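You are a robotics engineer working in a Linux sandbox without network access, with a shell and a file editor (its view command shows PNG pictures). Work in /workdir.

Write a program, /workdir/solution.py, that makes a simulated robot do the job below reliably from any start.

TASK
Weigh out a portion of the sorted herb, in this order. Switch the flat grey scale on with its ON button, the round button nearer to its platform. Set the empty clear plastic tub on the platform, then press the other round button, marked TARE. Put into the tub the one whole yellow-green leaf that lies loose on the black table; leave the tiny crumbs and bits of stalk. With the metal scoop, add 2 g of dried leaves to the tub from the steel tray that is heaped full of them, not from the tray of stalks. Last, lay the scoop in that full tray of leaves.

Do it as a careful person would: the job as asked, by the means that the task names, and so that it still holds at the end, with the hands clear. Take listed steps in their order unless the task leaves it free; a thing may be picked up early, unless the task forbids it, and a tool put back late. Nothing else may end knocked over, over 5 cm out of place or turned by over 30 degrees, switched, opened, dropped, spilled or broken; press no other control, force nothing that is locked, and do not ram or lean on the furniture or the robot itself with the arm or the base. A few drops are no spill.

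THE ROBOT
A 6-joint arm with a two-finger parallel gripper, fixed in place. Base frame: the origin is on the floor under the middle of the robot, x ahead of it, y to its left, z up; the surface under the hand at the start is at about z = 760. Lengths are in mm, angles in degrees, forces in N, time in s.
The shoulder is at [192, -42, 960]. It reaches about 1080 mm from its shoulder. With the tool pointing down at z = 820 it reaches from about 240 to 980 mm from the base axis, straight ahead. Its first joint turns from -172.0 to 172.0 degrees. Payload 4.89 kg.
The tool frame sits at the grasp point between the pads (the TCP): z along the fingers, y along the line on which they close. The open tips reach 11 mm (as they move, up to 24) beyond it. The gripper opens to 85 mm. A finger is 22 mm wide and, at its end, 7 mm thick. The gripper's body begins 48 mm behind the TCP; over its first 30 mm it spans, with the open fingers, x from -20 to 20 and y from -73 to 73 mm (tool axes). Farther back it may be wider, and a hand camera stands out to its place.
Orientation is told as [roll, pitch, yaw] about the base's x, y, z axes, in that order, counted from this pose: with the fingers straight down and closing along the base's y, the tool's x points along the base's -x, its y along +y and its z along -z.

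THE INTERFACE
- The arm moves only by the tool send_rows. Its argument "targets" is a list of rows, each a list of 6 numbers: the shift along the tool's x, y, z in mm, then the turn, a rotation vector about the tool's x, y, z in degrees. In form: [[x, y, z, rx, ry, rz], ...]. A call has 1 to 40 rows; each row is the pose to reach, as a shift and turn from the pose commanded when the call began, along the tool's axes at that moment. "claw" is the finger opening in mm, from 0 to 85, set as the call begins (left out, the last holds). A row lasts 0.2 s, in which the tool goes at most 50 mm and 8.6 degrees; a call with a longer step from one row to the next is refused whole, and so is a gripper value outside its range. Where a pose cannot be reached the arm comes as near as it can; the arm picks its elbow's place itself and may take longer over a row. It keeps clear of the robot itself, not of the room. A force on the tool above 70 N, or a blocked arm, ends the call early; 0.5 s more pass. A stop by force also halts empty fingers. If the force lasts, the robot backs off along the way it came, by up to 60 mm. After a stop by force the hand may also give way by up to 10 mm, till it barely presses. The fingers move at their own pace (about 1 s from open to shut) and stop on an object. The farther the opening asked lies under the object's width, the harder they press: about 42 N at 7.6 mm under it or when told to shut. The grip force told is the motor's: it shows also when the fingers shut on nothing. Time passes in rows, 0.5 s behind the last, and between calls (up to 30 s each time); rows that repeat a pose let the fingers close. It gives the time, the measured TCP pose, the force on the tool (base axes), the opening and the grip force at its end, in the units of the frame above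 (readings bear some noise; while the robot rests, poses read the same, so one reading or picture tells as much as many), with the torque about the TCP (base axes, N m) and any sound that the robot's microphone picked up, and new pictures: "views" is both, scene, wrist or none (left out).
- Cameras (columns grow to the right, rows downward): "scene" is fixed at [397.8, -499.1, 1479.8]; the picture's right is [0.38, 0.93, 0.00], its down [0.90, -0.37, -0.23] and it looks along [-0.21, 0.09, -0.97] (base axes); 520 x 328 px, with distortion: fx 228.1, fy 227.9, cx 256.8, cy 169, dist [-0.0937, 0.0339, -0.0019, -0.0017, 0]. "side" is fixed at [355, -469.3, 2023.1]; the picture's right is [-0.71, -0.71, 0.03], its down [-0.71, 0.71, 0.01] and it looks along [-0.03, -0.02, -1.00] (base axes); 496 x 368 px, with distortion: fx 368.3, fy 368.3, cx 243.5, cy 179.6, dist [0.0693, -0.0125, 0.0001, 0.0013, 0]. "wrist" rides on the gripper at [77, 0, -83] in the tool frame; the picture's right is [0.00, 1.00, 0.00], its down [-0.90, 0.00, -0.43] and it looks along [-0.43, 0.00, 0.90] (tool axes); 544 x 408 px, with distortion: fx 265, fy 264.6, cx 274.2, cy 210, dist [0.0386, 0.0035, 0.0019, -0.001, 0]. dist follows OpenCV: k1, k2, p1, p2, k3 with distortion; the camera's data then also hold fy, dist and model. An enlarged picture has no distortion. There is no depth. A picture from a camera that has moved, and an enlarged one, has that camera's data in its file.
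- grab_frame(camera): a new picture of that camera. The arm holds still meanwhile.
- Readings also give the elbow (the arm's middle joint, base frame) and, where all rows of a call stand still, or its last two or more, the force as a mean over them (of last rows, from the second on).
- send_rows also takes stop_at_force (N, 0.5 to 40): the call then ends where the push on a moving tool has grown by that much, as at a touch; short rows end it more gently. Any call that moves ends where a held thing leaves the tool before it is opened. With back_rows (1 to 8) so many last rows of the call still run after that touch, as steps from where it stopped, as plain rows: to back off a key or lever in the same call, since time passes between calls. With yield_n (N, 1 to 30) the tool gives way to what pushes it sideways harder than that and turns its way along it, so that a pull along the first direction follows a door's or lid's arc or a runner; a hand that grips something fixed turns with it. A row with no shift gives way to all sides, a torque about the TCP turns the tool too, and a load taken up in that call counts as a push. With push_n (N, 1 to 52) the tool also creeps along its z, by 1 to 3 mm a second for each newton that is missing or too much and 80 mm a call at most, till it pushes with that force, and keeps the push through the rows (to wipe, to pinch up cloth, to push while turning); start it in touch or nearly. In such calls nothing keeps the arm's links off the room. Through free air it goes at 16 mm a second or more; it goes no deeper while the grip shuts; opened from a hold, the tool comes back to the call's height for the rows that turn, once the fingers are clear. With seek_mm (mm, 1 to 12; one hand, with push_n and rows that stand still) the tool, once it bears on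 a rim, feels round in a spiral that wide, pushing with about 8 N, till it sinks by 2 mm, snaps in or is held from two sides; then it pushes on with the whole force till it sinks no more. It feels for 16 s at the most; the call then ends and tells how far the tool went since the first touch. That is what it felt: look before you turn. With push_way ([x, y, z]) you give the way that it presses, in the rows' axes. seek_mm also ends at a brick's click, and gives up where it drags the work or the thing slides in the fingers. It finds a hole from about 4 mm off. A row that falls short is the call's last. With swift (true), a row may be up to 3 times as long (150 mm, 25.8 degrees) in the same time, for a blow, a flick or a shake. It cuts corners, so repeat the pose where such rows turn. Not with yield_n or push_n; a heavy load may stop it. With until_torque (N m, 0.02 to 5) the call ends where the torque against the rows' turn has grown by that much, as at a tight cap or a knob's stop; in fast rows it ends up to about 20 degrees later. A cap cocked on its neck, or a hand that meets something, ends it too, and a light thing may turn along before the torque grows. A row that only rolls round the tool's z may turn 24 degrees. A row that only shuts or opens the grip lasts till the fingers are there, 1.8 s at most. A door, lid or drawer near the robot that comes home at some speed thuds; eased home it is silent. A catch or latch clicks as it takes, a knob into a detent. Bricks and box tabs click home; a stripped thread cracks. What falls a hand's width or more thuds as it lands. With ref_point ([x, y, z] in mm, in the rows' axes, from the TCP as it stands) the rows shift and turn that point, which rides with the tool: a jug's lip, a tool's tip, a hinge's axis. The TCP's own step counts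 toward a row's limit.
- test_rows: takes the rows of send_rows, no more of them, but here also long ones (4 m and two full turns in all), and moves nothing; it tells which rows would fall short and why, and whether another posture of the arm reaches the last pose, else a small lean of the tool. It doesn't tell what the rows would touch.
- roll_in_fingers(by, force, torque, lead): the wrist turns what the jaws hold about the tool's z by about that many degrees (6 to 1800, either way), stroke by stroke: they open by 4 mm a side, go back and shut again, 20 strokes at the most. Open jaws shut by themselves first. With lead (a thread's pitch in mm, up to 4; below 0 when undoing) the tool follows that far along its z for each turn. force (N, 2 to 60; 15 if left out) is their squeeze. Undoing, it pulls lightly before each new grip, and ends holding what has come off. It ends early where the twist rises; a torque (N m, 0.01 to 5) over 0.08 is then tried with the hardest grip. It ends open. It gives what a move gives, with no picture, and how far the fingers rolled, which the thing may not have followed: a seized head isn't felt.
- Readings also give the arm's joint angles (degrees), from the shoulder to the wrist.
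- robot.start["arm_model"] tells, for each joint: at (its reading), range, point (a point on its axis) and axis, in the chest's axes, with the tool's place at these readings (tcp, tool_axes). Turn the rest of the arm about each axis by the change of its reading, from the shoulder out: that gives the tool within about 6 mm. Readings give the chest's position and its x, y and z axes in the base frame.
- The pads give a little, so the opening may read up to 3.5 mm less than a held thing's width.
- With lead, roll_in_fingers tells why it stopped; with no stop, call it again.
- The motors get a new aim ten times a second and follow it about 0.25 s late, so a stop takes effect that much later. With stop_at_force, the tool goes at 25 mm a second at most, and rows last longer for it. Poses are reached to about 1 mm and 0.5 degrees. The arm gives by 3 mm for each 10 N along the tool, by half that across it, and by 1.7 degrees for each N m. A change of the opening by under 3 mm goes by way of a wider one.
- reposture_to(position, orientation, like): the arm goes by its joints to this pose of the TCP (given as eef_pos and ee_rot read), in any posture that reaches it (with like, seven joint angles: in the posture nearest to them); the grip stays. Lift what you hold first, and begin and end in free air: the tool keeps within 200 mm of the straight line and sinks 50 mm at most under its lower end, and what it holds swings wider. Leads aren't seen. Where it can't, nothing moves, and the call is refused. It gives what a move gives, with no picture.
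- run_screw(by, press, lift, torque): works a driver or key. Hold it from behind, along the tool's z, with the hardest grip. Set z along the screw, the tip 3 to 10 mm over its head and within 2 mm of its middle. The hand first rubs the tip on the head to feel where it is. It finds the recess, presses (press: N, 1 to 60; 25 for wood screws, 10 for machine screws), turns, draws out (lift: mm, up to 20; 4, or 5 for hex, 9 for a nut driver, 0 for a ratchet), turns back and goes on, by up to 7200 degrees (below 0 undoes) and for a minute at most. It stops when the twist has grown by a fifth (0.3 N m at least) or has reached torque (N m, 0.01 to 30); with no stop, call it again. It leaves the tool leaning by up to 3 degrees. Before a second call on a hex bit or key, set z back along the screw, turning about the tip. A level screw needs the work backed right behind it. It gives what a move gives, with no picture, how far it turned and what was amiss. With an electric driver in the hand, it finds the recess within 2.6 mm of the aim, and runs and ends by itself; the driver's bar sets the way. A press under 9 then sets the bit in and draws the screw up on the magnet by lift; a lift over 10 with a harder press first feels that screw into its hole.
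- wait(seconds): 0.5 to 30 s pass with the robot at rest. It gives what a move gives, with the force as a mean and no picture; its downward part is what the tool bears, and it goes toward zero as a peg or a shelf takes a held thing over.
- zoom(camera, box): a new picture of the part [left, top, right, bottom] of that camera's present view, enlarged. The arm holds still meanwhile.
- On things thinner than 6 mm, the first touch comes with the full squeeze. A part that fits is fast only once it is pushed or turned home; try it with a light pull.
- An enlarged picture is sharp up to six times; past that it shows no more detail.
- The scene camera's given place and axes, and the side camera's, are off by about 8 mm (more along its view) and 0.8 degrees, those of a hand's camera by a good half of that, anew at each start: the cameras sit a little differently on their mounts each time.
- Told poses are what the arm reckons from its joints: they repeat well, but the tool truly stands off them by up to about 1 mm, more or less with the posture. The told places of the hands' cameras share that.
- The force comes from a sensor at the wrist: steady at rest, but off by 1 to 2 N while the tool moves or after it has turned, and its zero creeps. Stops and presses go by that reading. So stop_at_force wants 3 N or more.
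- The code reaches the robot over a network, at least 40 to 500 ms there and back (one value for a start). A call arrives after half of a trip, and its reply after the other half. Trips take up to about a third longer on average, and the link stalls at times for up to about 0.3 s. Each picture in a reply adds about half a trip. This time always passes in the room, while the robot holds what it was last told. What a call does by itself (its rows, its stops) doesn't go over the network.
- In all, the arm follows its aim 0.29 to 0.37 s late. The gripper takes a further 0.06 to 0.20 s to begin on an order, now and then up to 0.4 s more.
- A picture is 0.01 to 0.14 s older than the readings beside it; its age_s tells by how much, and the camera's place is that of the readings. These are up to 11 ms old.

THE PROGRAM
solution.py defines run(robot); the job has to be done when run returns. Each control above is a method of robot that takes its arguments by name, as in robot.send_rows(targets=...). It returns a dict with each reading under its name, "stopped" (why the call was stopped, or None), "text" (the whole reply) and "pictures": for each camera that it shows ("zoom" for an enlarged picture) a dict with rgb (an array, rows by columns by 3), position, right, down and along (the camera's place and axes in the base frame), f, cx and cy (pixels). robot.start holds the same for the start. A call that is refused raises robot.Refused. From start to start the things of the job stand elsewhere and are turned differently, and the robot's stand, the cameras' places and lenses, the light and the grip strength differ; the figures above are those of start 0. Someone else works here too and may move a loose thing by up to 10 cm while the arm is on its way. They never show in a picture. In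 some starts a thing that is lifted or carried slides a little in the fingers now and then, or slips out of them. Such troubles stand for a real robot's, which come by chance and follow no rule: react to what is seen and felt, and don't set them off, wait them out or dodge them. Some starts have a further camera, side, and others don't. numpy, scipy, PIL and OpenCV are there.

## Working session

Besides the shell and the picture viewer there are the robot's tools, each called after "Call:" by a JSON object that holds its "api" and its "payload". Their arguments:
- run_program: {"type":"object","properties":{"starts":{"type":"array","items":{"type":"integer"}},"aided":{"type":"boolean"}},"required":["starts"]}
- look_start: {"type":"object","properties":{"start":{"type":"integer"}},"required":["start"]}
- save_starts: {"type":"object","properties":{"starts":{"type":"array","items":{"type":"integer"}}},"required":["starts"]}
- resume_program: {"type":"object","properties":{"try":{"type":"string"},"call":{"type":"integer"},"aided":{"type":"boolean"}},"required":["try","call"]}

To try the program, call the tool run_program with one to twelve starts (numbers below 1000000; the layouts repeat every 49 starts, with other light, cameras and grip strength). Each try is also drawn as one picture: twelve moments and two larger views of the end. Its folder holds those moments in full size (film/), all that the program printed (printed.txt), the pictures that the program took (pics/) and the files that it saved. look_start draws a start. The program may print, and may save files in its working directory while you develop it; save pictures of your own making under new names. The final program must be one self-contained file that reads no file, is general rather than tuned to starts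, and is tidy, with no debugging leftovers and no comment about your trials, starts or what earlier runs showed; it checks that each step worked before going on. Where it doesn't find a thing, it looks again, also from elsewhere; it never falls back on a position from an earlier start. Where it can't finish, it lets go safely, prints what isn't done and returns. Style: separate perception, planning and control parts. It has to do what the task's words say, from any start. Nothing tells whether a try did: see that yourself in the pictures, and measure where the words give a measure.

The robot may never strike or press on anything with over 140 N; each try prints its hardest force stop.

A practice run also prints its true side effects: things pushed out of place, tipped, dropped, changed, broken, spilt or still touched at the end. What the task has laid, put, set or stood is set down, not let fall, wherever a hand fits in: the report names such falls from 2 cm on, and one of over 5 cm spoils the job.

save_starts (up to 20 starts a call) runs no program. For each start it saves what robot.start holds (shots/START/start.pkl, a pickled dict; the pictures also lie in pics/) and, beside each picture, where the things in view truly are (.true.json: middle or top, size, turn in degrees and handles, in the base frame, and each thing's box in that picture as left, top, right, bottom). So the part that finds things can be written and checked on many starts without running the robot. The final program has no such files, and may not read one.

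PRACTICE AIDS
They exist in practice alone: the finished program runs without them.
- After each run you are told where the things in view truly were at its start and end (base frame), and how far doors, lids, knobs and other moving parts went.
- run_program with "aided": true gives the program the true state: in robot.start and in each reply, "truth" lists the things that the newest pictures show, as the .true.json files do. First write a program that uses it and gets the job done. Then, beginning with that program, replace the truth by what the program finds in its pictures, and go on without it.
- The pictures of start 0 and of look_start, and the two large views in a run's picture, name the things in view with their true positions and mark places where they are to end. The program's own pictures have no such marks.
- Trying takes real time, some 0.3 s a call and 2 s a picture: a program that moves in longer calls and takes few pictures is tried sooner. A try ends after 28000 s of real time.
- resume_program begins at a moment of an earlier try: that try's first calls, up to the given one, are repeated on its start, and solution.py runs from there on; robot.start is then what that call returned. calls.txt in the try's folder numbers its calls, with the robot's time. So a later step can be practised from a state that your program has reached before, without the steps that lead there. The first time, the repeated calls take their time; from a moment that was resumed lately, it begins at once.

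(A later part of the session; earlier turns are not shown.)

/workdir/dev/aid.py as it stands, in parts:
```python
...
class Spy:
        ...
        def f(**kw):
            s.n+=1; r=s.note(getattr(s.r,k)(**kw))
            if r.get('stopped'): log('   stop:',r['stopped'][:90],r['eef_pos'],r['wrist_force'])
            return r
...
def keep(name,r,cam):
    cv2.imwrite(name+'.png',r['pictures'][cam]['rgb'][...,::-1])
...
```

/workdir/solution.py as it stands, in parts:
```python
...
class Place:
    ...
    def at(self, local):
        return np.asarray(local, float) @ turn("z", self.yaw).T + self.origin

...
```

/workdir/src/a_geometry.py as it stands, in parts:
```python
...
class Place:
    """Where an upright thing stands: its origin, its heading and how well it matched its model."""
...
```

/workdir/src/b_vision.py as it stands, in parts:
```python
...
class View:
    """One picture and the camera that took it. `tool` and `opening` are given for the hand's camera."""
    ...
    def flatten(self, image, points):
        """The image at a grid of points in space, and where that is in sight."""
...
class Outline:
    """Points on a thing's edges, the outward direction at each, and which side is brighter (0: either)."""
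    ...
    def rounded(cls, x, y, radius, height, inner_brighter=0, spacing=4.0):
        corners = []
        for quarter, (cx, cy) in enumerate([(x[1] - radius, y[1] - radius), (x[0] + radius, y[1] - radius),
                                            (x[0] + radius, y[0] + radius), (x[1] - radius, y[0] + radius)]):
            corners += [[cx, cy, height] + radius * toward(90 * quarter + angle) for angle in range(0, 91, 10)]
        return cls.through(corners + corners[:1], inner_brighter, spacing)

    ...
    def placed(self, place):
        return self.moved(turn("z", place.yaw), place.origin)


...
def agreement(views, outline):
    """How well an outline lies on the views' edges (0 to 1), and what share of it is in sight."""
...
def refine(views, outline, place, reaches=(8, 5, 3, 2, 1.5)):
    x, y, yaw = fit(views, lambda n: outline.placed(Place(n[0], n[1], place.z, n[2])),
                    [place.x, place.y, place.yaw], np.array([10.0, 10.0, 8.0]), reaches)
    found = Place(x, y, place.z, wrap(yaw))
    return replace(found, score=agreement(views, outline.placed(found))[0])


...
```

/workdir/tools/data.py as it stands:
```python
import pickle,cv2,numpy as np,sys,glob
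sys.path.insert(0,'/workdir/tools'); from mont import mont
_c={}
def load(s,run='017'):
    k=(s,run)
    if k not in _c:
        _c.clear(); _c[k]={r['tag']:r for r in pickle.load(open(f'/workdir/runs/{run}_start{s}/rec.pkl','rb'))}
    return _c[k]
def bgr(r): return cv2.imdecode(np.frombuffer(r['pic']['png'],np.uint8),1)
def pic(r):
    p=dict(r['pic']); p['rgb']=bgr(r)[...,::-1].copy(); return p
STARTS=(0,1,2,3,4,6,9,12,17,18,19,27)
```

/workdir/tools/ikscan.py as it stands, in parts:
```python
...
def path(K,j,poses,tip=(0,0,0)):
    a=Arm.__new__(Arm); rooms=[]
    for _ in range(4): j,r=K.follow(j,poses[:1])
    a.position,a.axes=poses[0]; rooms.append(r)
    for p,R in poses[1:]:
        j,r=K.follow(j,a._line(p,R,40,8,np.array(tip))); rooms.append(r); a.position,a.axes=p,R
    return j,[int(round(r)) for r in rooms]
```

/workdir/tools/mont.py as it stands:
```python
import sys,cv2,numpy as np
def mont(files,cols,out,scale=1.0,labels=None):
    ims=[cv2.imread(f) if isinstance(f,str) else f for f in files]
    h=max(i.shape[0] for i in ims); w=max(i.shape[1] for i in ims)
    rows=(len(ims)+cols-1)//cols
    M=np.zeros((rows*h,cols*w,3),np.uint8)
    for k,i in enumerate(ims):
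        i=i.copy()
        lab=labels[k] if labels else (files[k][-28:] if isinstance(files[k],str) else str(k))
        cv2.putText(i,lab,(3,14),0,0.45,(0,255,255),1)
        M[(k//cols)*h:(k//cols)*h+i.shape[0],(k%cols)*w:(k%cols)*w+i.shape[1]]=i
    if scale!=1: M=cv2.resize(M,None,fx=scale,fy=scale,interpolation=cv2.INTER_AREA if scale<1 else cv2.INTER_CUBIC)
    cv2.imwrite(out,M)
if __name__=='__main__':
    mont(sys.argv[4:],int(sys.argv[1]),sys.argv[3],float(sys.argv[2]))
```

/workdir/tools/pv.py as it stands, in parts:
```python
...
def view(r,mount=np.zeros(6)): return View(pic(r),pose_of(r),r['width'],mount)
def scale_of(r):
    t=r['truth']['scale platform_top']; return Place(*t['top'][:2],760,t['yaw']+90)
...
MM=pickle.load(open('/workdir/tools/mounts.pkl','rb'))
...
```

View /workdir/view/a.png

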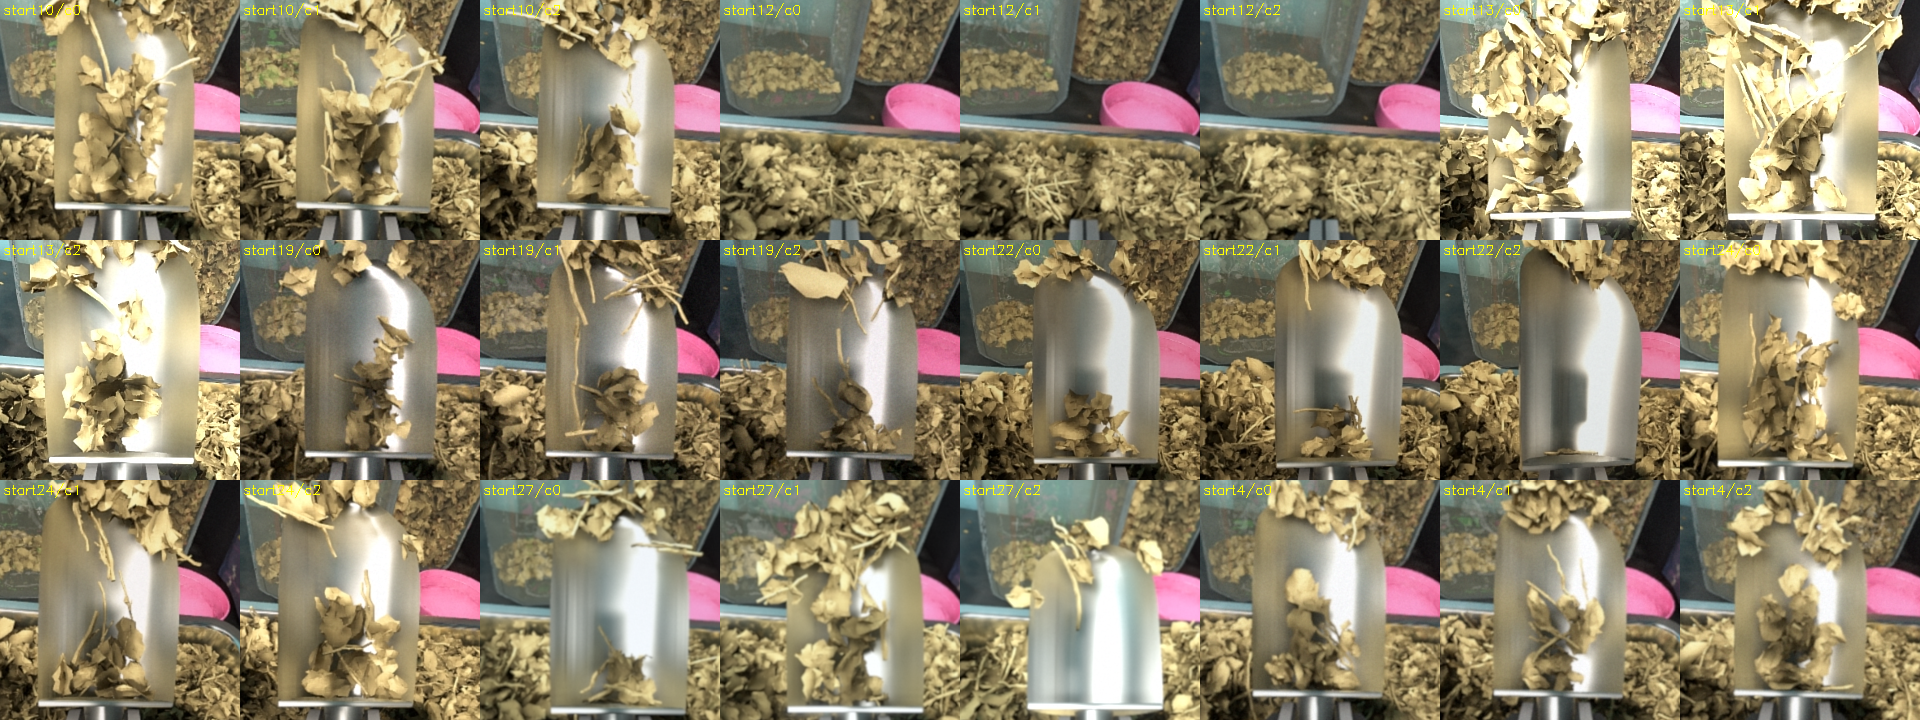

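View /workdir/view/b.png

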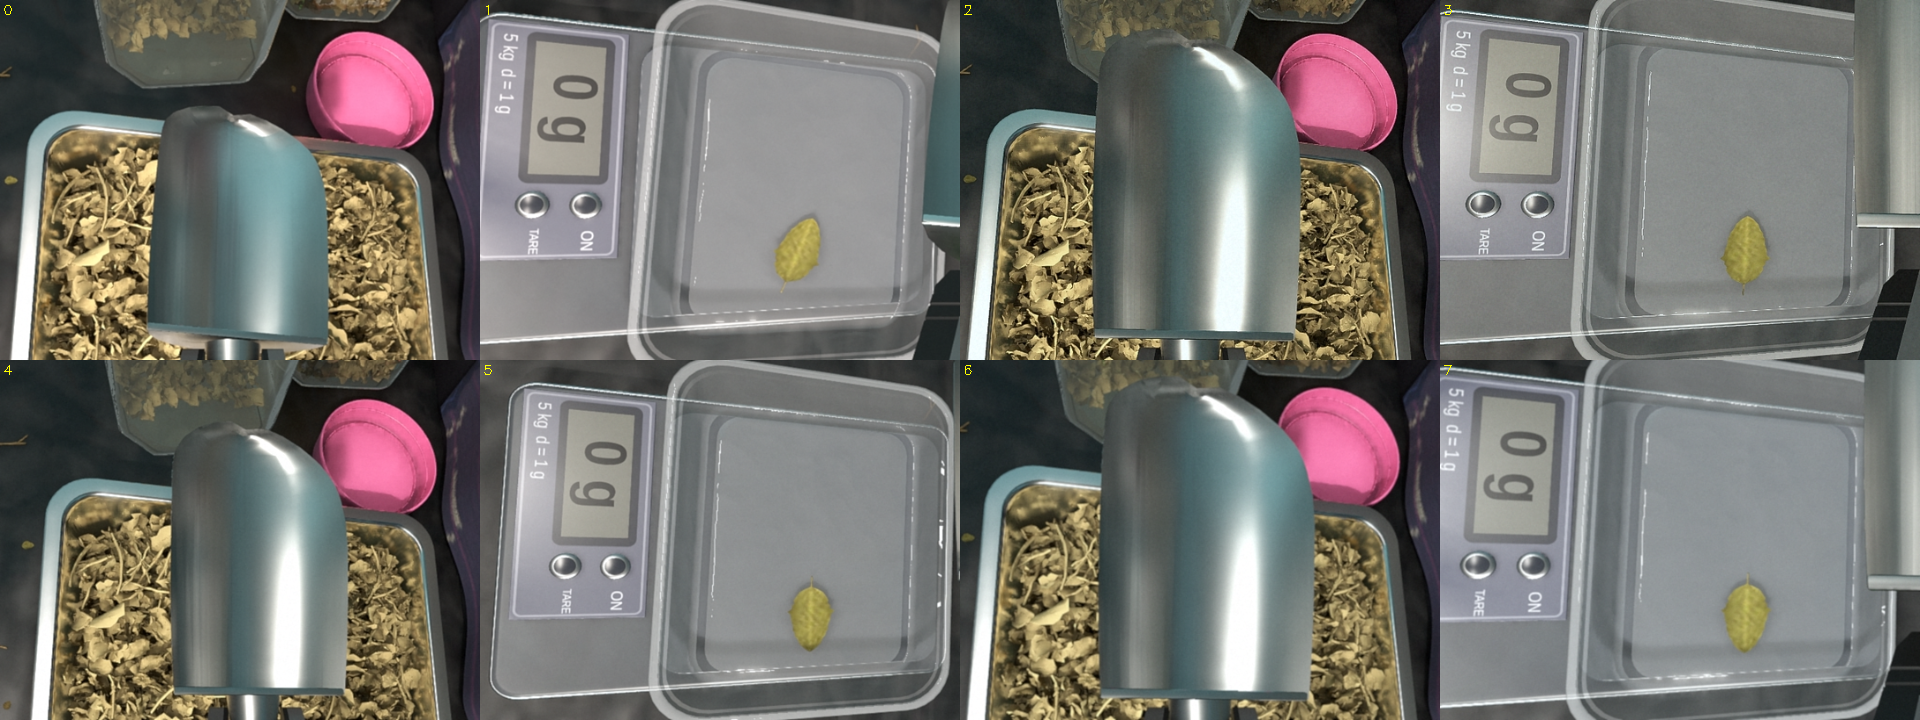

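```bash
cd /workdir && cat > /tmp/t8.py <<'E'
exec(open('/workdir/tools/pv.py').read())
ims=[];lab=[]
def lcd(v,S,step=.4):
    us,vs=np.meshgrid(np.arange(71,0,-step),np.arange(-92,-124,-step))
    return v.flatten(v.rgb,S.at(np.stack([vs,us,0*us+18.3],-1)))[0]
for s in STARTS:
    D=load(s); S=scale_of(D['mid'])
    for tag in ('on_before_z0','on_after','on_after_z0','tub_on','tub_on_z0','tare_before_z0','tare_after_z0','held_look','held_look_z0'):
        if tag not in D: ims.append(np.zeros((80,178,3),np.uint8)); continue
        v=view(D[tag],MM[s]); P=refine([v],SCALE,S,(3,2,1.5))
        ims.append(lcd(v,P)[...,::-1])
mont(ims,9,'view/a.png',1,['']*200)
E
python3 /tmp/t8.py; python3 - <<'E'
import sys; sys.path.insert(0,'/workdir/tools')
from mont import *; import glob
F=sorted(glob.glob('/workdir/runs/016_start*/c?_d_zoom.png'))
ims=[cv2.resize(cv2.imread(f),(400,300)) for f in F]
print(cv2.imread(F[0]).shape,len(F))
mont([ims[i] for i in range(len(F)) if 'start12' not in F[i] and F[i][-12] in '012'][:20],5,'/workdir/view/b.png',1,[f[22:-11] for f in F if 'start12' not in f and f[-12] in '012'])
E
```

```text
(410, 544, 3) 40
```

View /workdir/view/a.png

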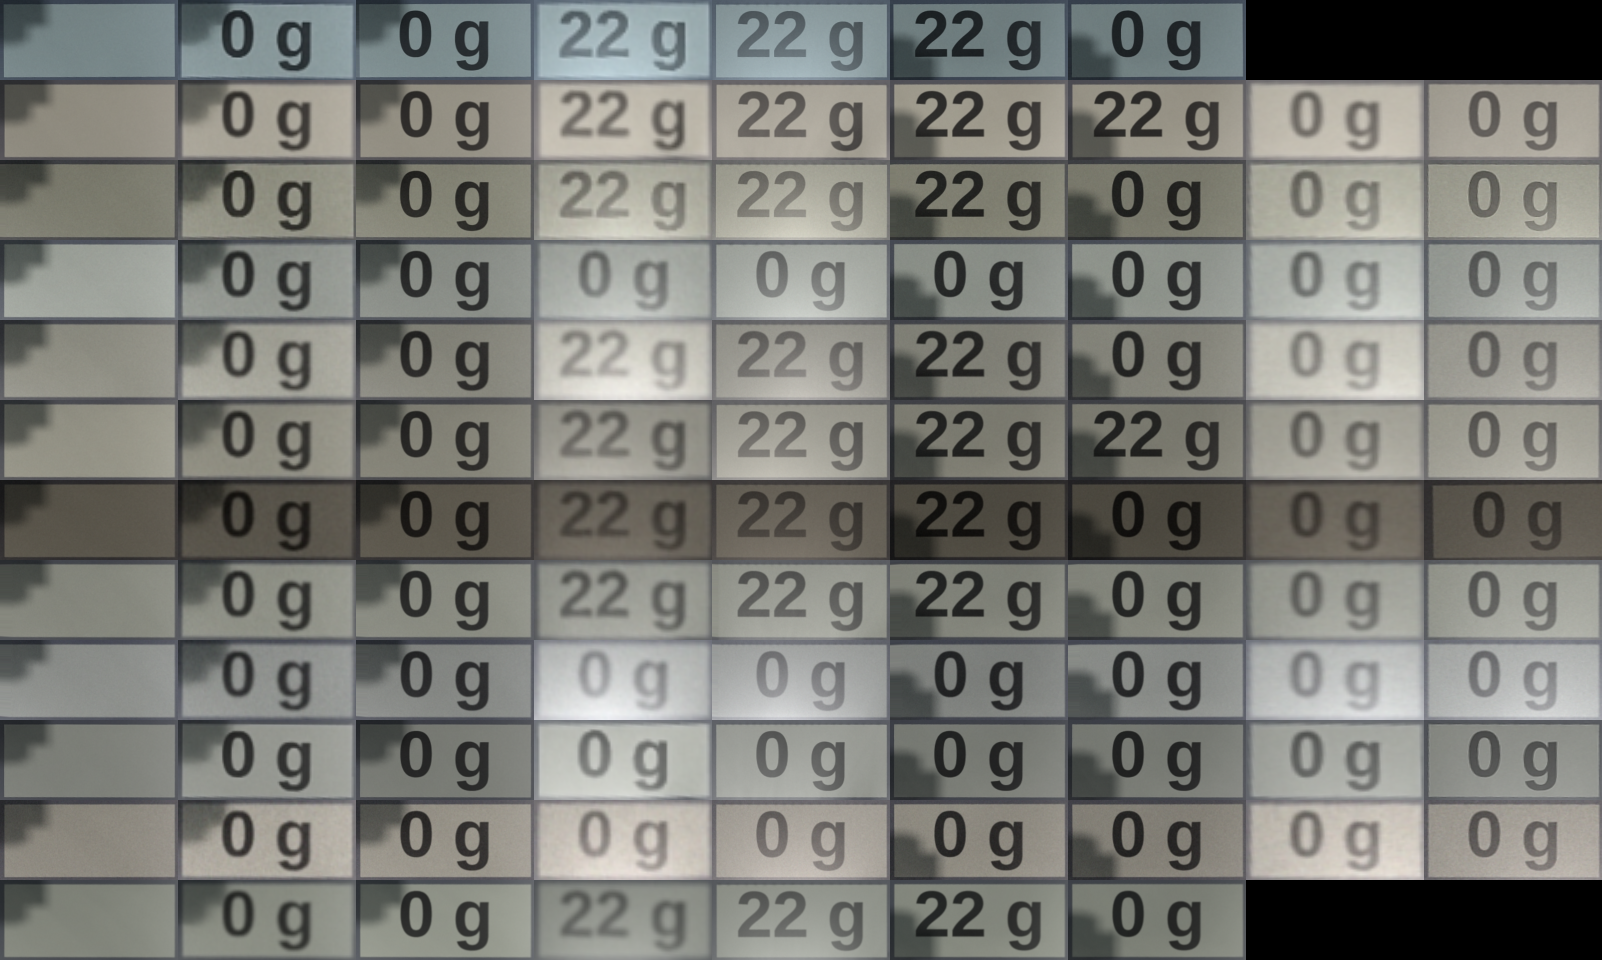

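View /workdir/view/b.png

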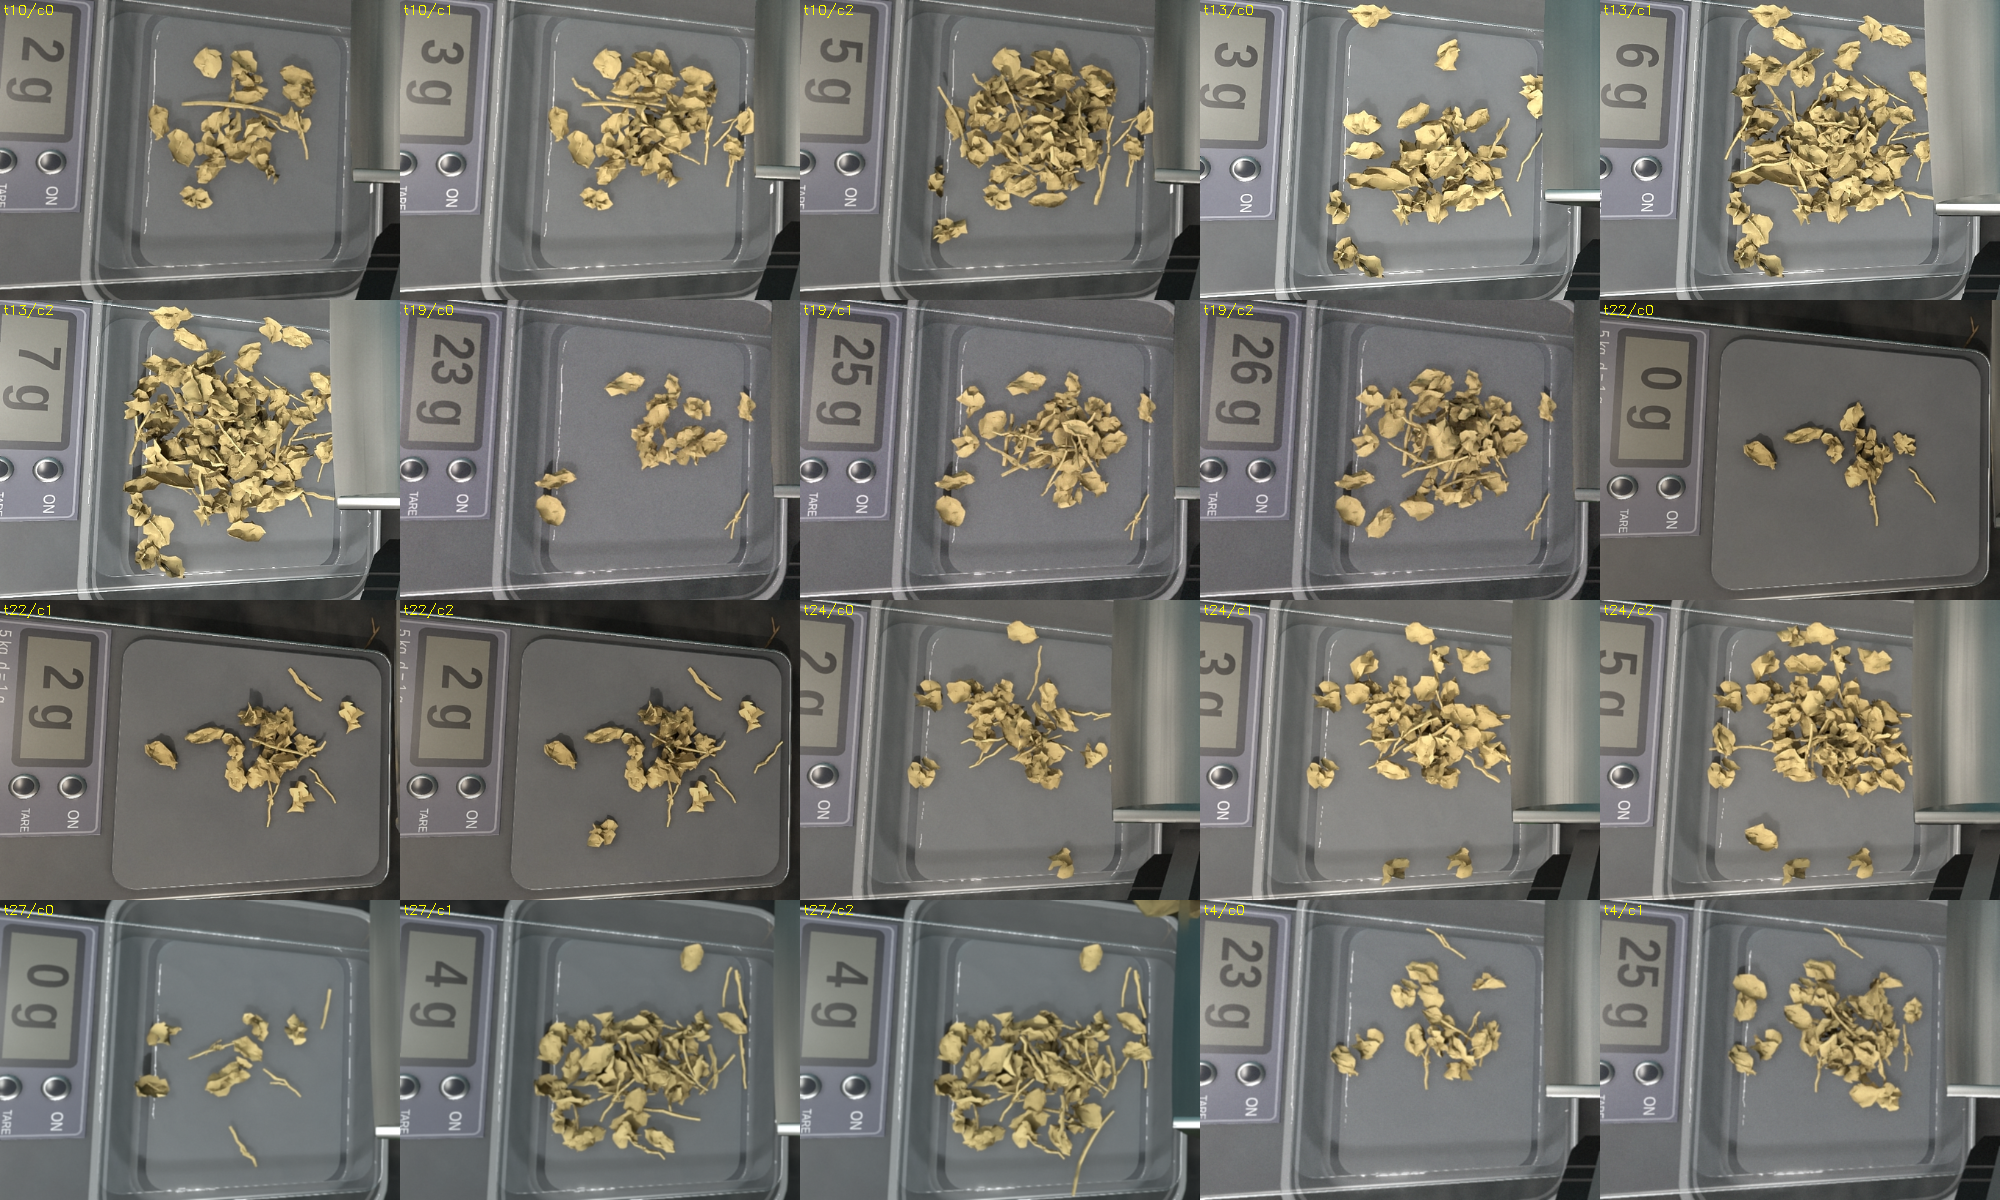

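```bash
cd /workdir && cat > /tmp/t9.py <<'E'
exec(open('/workdir/tools/pv.py').read())
import json,os
def lcd(v,S,step=.4):
    us,vs=np.meshgrid(np.arange(71,0,-step),np.arange(-92,-124,-step))
    return v.flatten(v.rgb,S.at(np.stack([vs,us,0*us+18.3],-1)))[0]
ims=[];keep=[]
for d in sorted(glob.glob('runs/01[56]_start*')):
    s=int(d.split('start')[1]); T=None
    for f in glob.glob(f'shots/{s}/pics/*.true.json'):
        J=json.load(open(f)); J=J if isinstance(J,list) else J.get('things',J)
        for t in J:
            if t['name']=='scale platform': T=Place(*t['top'][:2],760,t['yaw']+90)
    for f in sorted(glob.glob(d+'/pics/*zoom.json')):
        p=json.load(open(f)); p['rgb']=cv2.imread(f[:-4]+'png')[...,::-1]; v=View(p)
        P=refine([v],SCALE,T,(12,8,5,3,2))
        m=Outline.rounded((-126.2, -89.7), (-3.3, 74.2), 1, 18.2, -1, spacing=3)+Outline.rounded((-122.7, -93.4), (1.2, 69.5), 1, 18.3, 1, spacing=3)
        P=refine([v],m,P,(3,2,1.5))
        if agreement([v],m.placed(P))[1]<.85 or P.score<.6: continue
        ims.append(lcd(v,P)[...,::-1]); keep.append((p,P))
pickle.dump([(p,(P.x,P.y,P.z,P.yaw)) for p,P in keep],open('tools/lcds.pkl','wb'))
mont(ims,9,'view/a.png',1)
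E
python3 /tmp/t9.py
```

```text
(no output)
```

View /workdir/view/a.png

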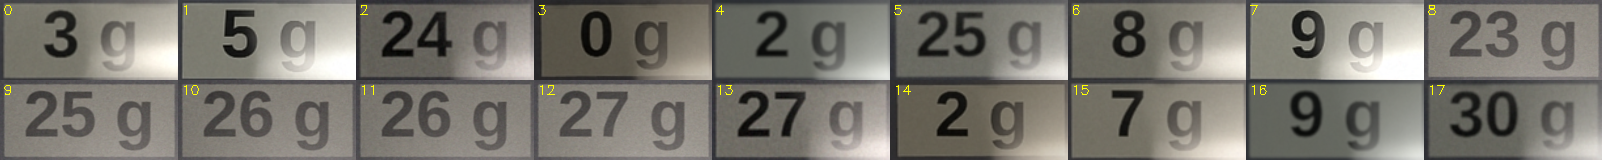

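```bash
cd /workdir && cat > /tmp/t10.py <<'E'
exec(open('/workdir/tools/pv.py').read())
L=pickle.load(open('tools/lcds.pkl','rb'))
src={0:(3,59),2:(4,59),3:(0,59),4:(2,77),5:(1,59),6:(10,77),7:(15,59),8:(6,59),9:(7,59)}
G={}
for d,(k,u) in src.items():
    p,P=L[k]; v=View(p); S=Place(*P); step=.2
    us,vs=np.meshgrid(np.arange(71,0,-step),np.arange(-92,-124,-step))
    g=v.flatten(v.shade,S.at(np.stack([vs,us,0*us+18.3],-1)))[0]
    ink=cv2.morphologyEx(g,cv2.MORPH_BLACKHAT,cv2.getStructuringElement(2,(41,41)))
    c=ink[12:124,2*u-37:2*u+37]; m=c>.5*np.percentile(c,92); ys,xs=np.nonzero(m)
    cx,cy=(xs.min()+xs.max())/2+2*u-37,(ys.min()+ys.max())/2+12
    print(d,71-cx*step,-92-cy*step,np.ptp(xs)*step,np.ptp(ys)*step)
    c=cv2.getRectSubPix(ink,(72,96),(cx,cy)); G[d]=cv2.resize((c>.5*np.percentile(c,92)).astype(np.float32),(9,12),interpolation=cv2.INTER_AREA)
one=np.zeros((96,72),np.float32); one[2:94,31:49]=1; one[80:94,8:68]=1; cv2.line(one,(36,8),(12,24),1,14); G[1]=cv2.resize(one,(9,12),interpolation=cv2.INTER_AREA)
for r in range(12): print('    '+' '.join(''.join('.+#'[int(round(x*2))] for x in G[d][r]) for d in range(10)))
E
python3 /tmp/t10.py
```

```text
0 46.3 -105.5 11.8 17.8
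2 47.2 -105.4 12.0 17.6
3 46.8 -105.4 12.4 18.400000000000002
4 39.8 -105.5 13.200000000000001 17.400000000000002
5 46.7 -105.4 12.600000000000001 18.8
6 39.9 -105.3 12.600000000000001 18.2
7 47.4 -105.2 12.0 18.0
8 46.8 -105.4 12.8 18.400000000000002
9 46.5 -105.6 12.200000000000001 18.8
    ...+++... ...+##... ...+++... ..++#++.. .....++.. .+######. ...+#++.. .###++++. ..++#++.. ..+###+..
    ..#####.. ..+###... .+#####+. .+#####+. ....+##.. .###++++. ..#####+. .#######. .+##+###. .###+##+.
    .+#+.+#+. .#####... .##...##. .##...##. ...+###.. .##...... .+#+.+##. ......##. .##...##. .##...##.
    .##...##. .#+.##... ......##. ......##. ...#++#.. .##...... .##...... .....+#+. .##...##. +##...+#.
    .##...##. ....##... ......##. .....+##. ..+#.+#.. .##+##+.. +##.+++.. .....##.. .+#+.+##. +##...+#+
    .##...##. ....##... .....##+. ...+##+.. .+#..+#.. .#######. +######+. ....+#... ..#####.. .##+.+##.
    .##...##. ....##... ....##+.. ...+###+. .#+..+#.. .++...##+ +##+.+##. ....##... .+#+++#+. .+#####+.
    .##...##. ....##... ...##.... ......##. +#+..##+. ......+#+ +##...##+ ...+#+... +##...##+ ..+++.++.
    .##...##. ....##... ..##..... .+....##+ +#######+ ......+#+ .##...##+ ...##.... +#+...+#+ ......#+.
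    .+#+.+#+. ....##... .##+..... +##...##+ .....##+. +##...##+ .##+..##. ..+##.... +##...##+ .##..+#+.
    ..#####.. .#######+ +#######. .#######. .....+#+. .#######. .+#####+. ..+#+.... .###+###. .+#####+.
    ...+++... .#######+ .+++++++. ..+###+.. ......+.. ..+###+.. ...+#++.. ..+++.... ..++#++.. ..+###+..
```

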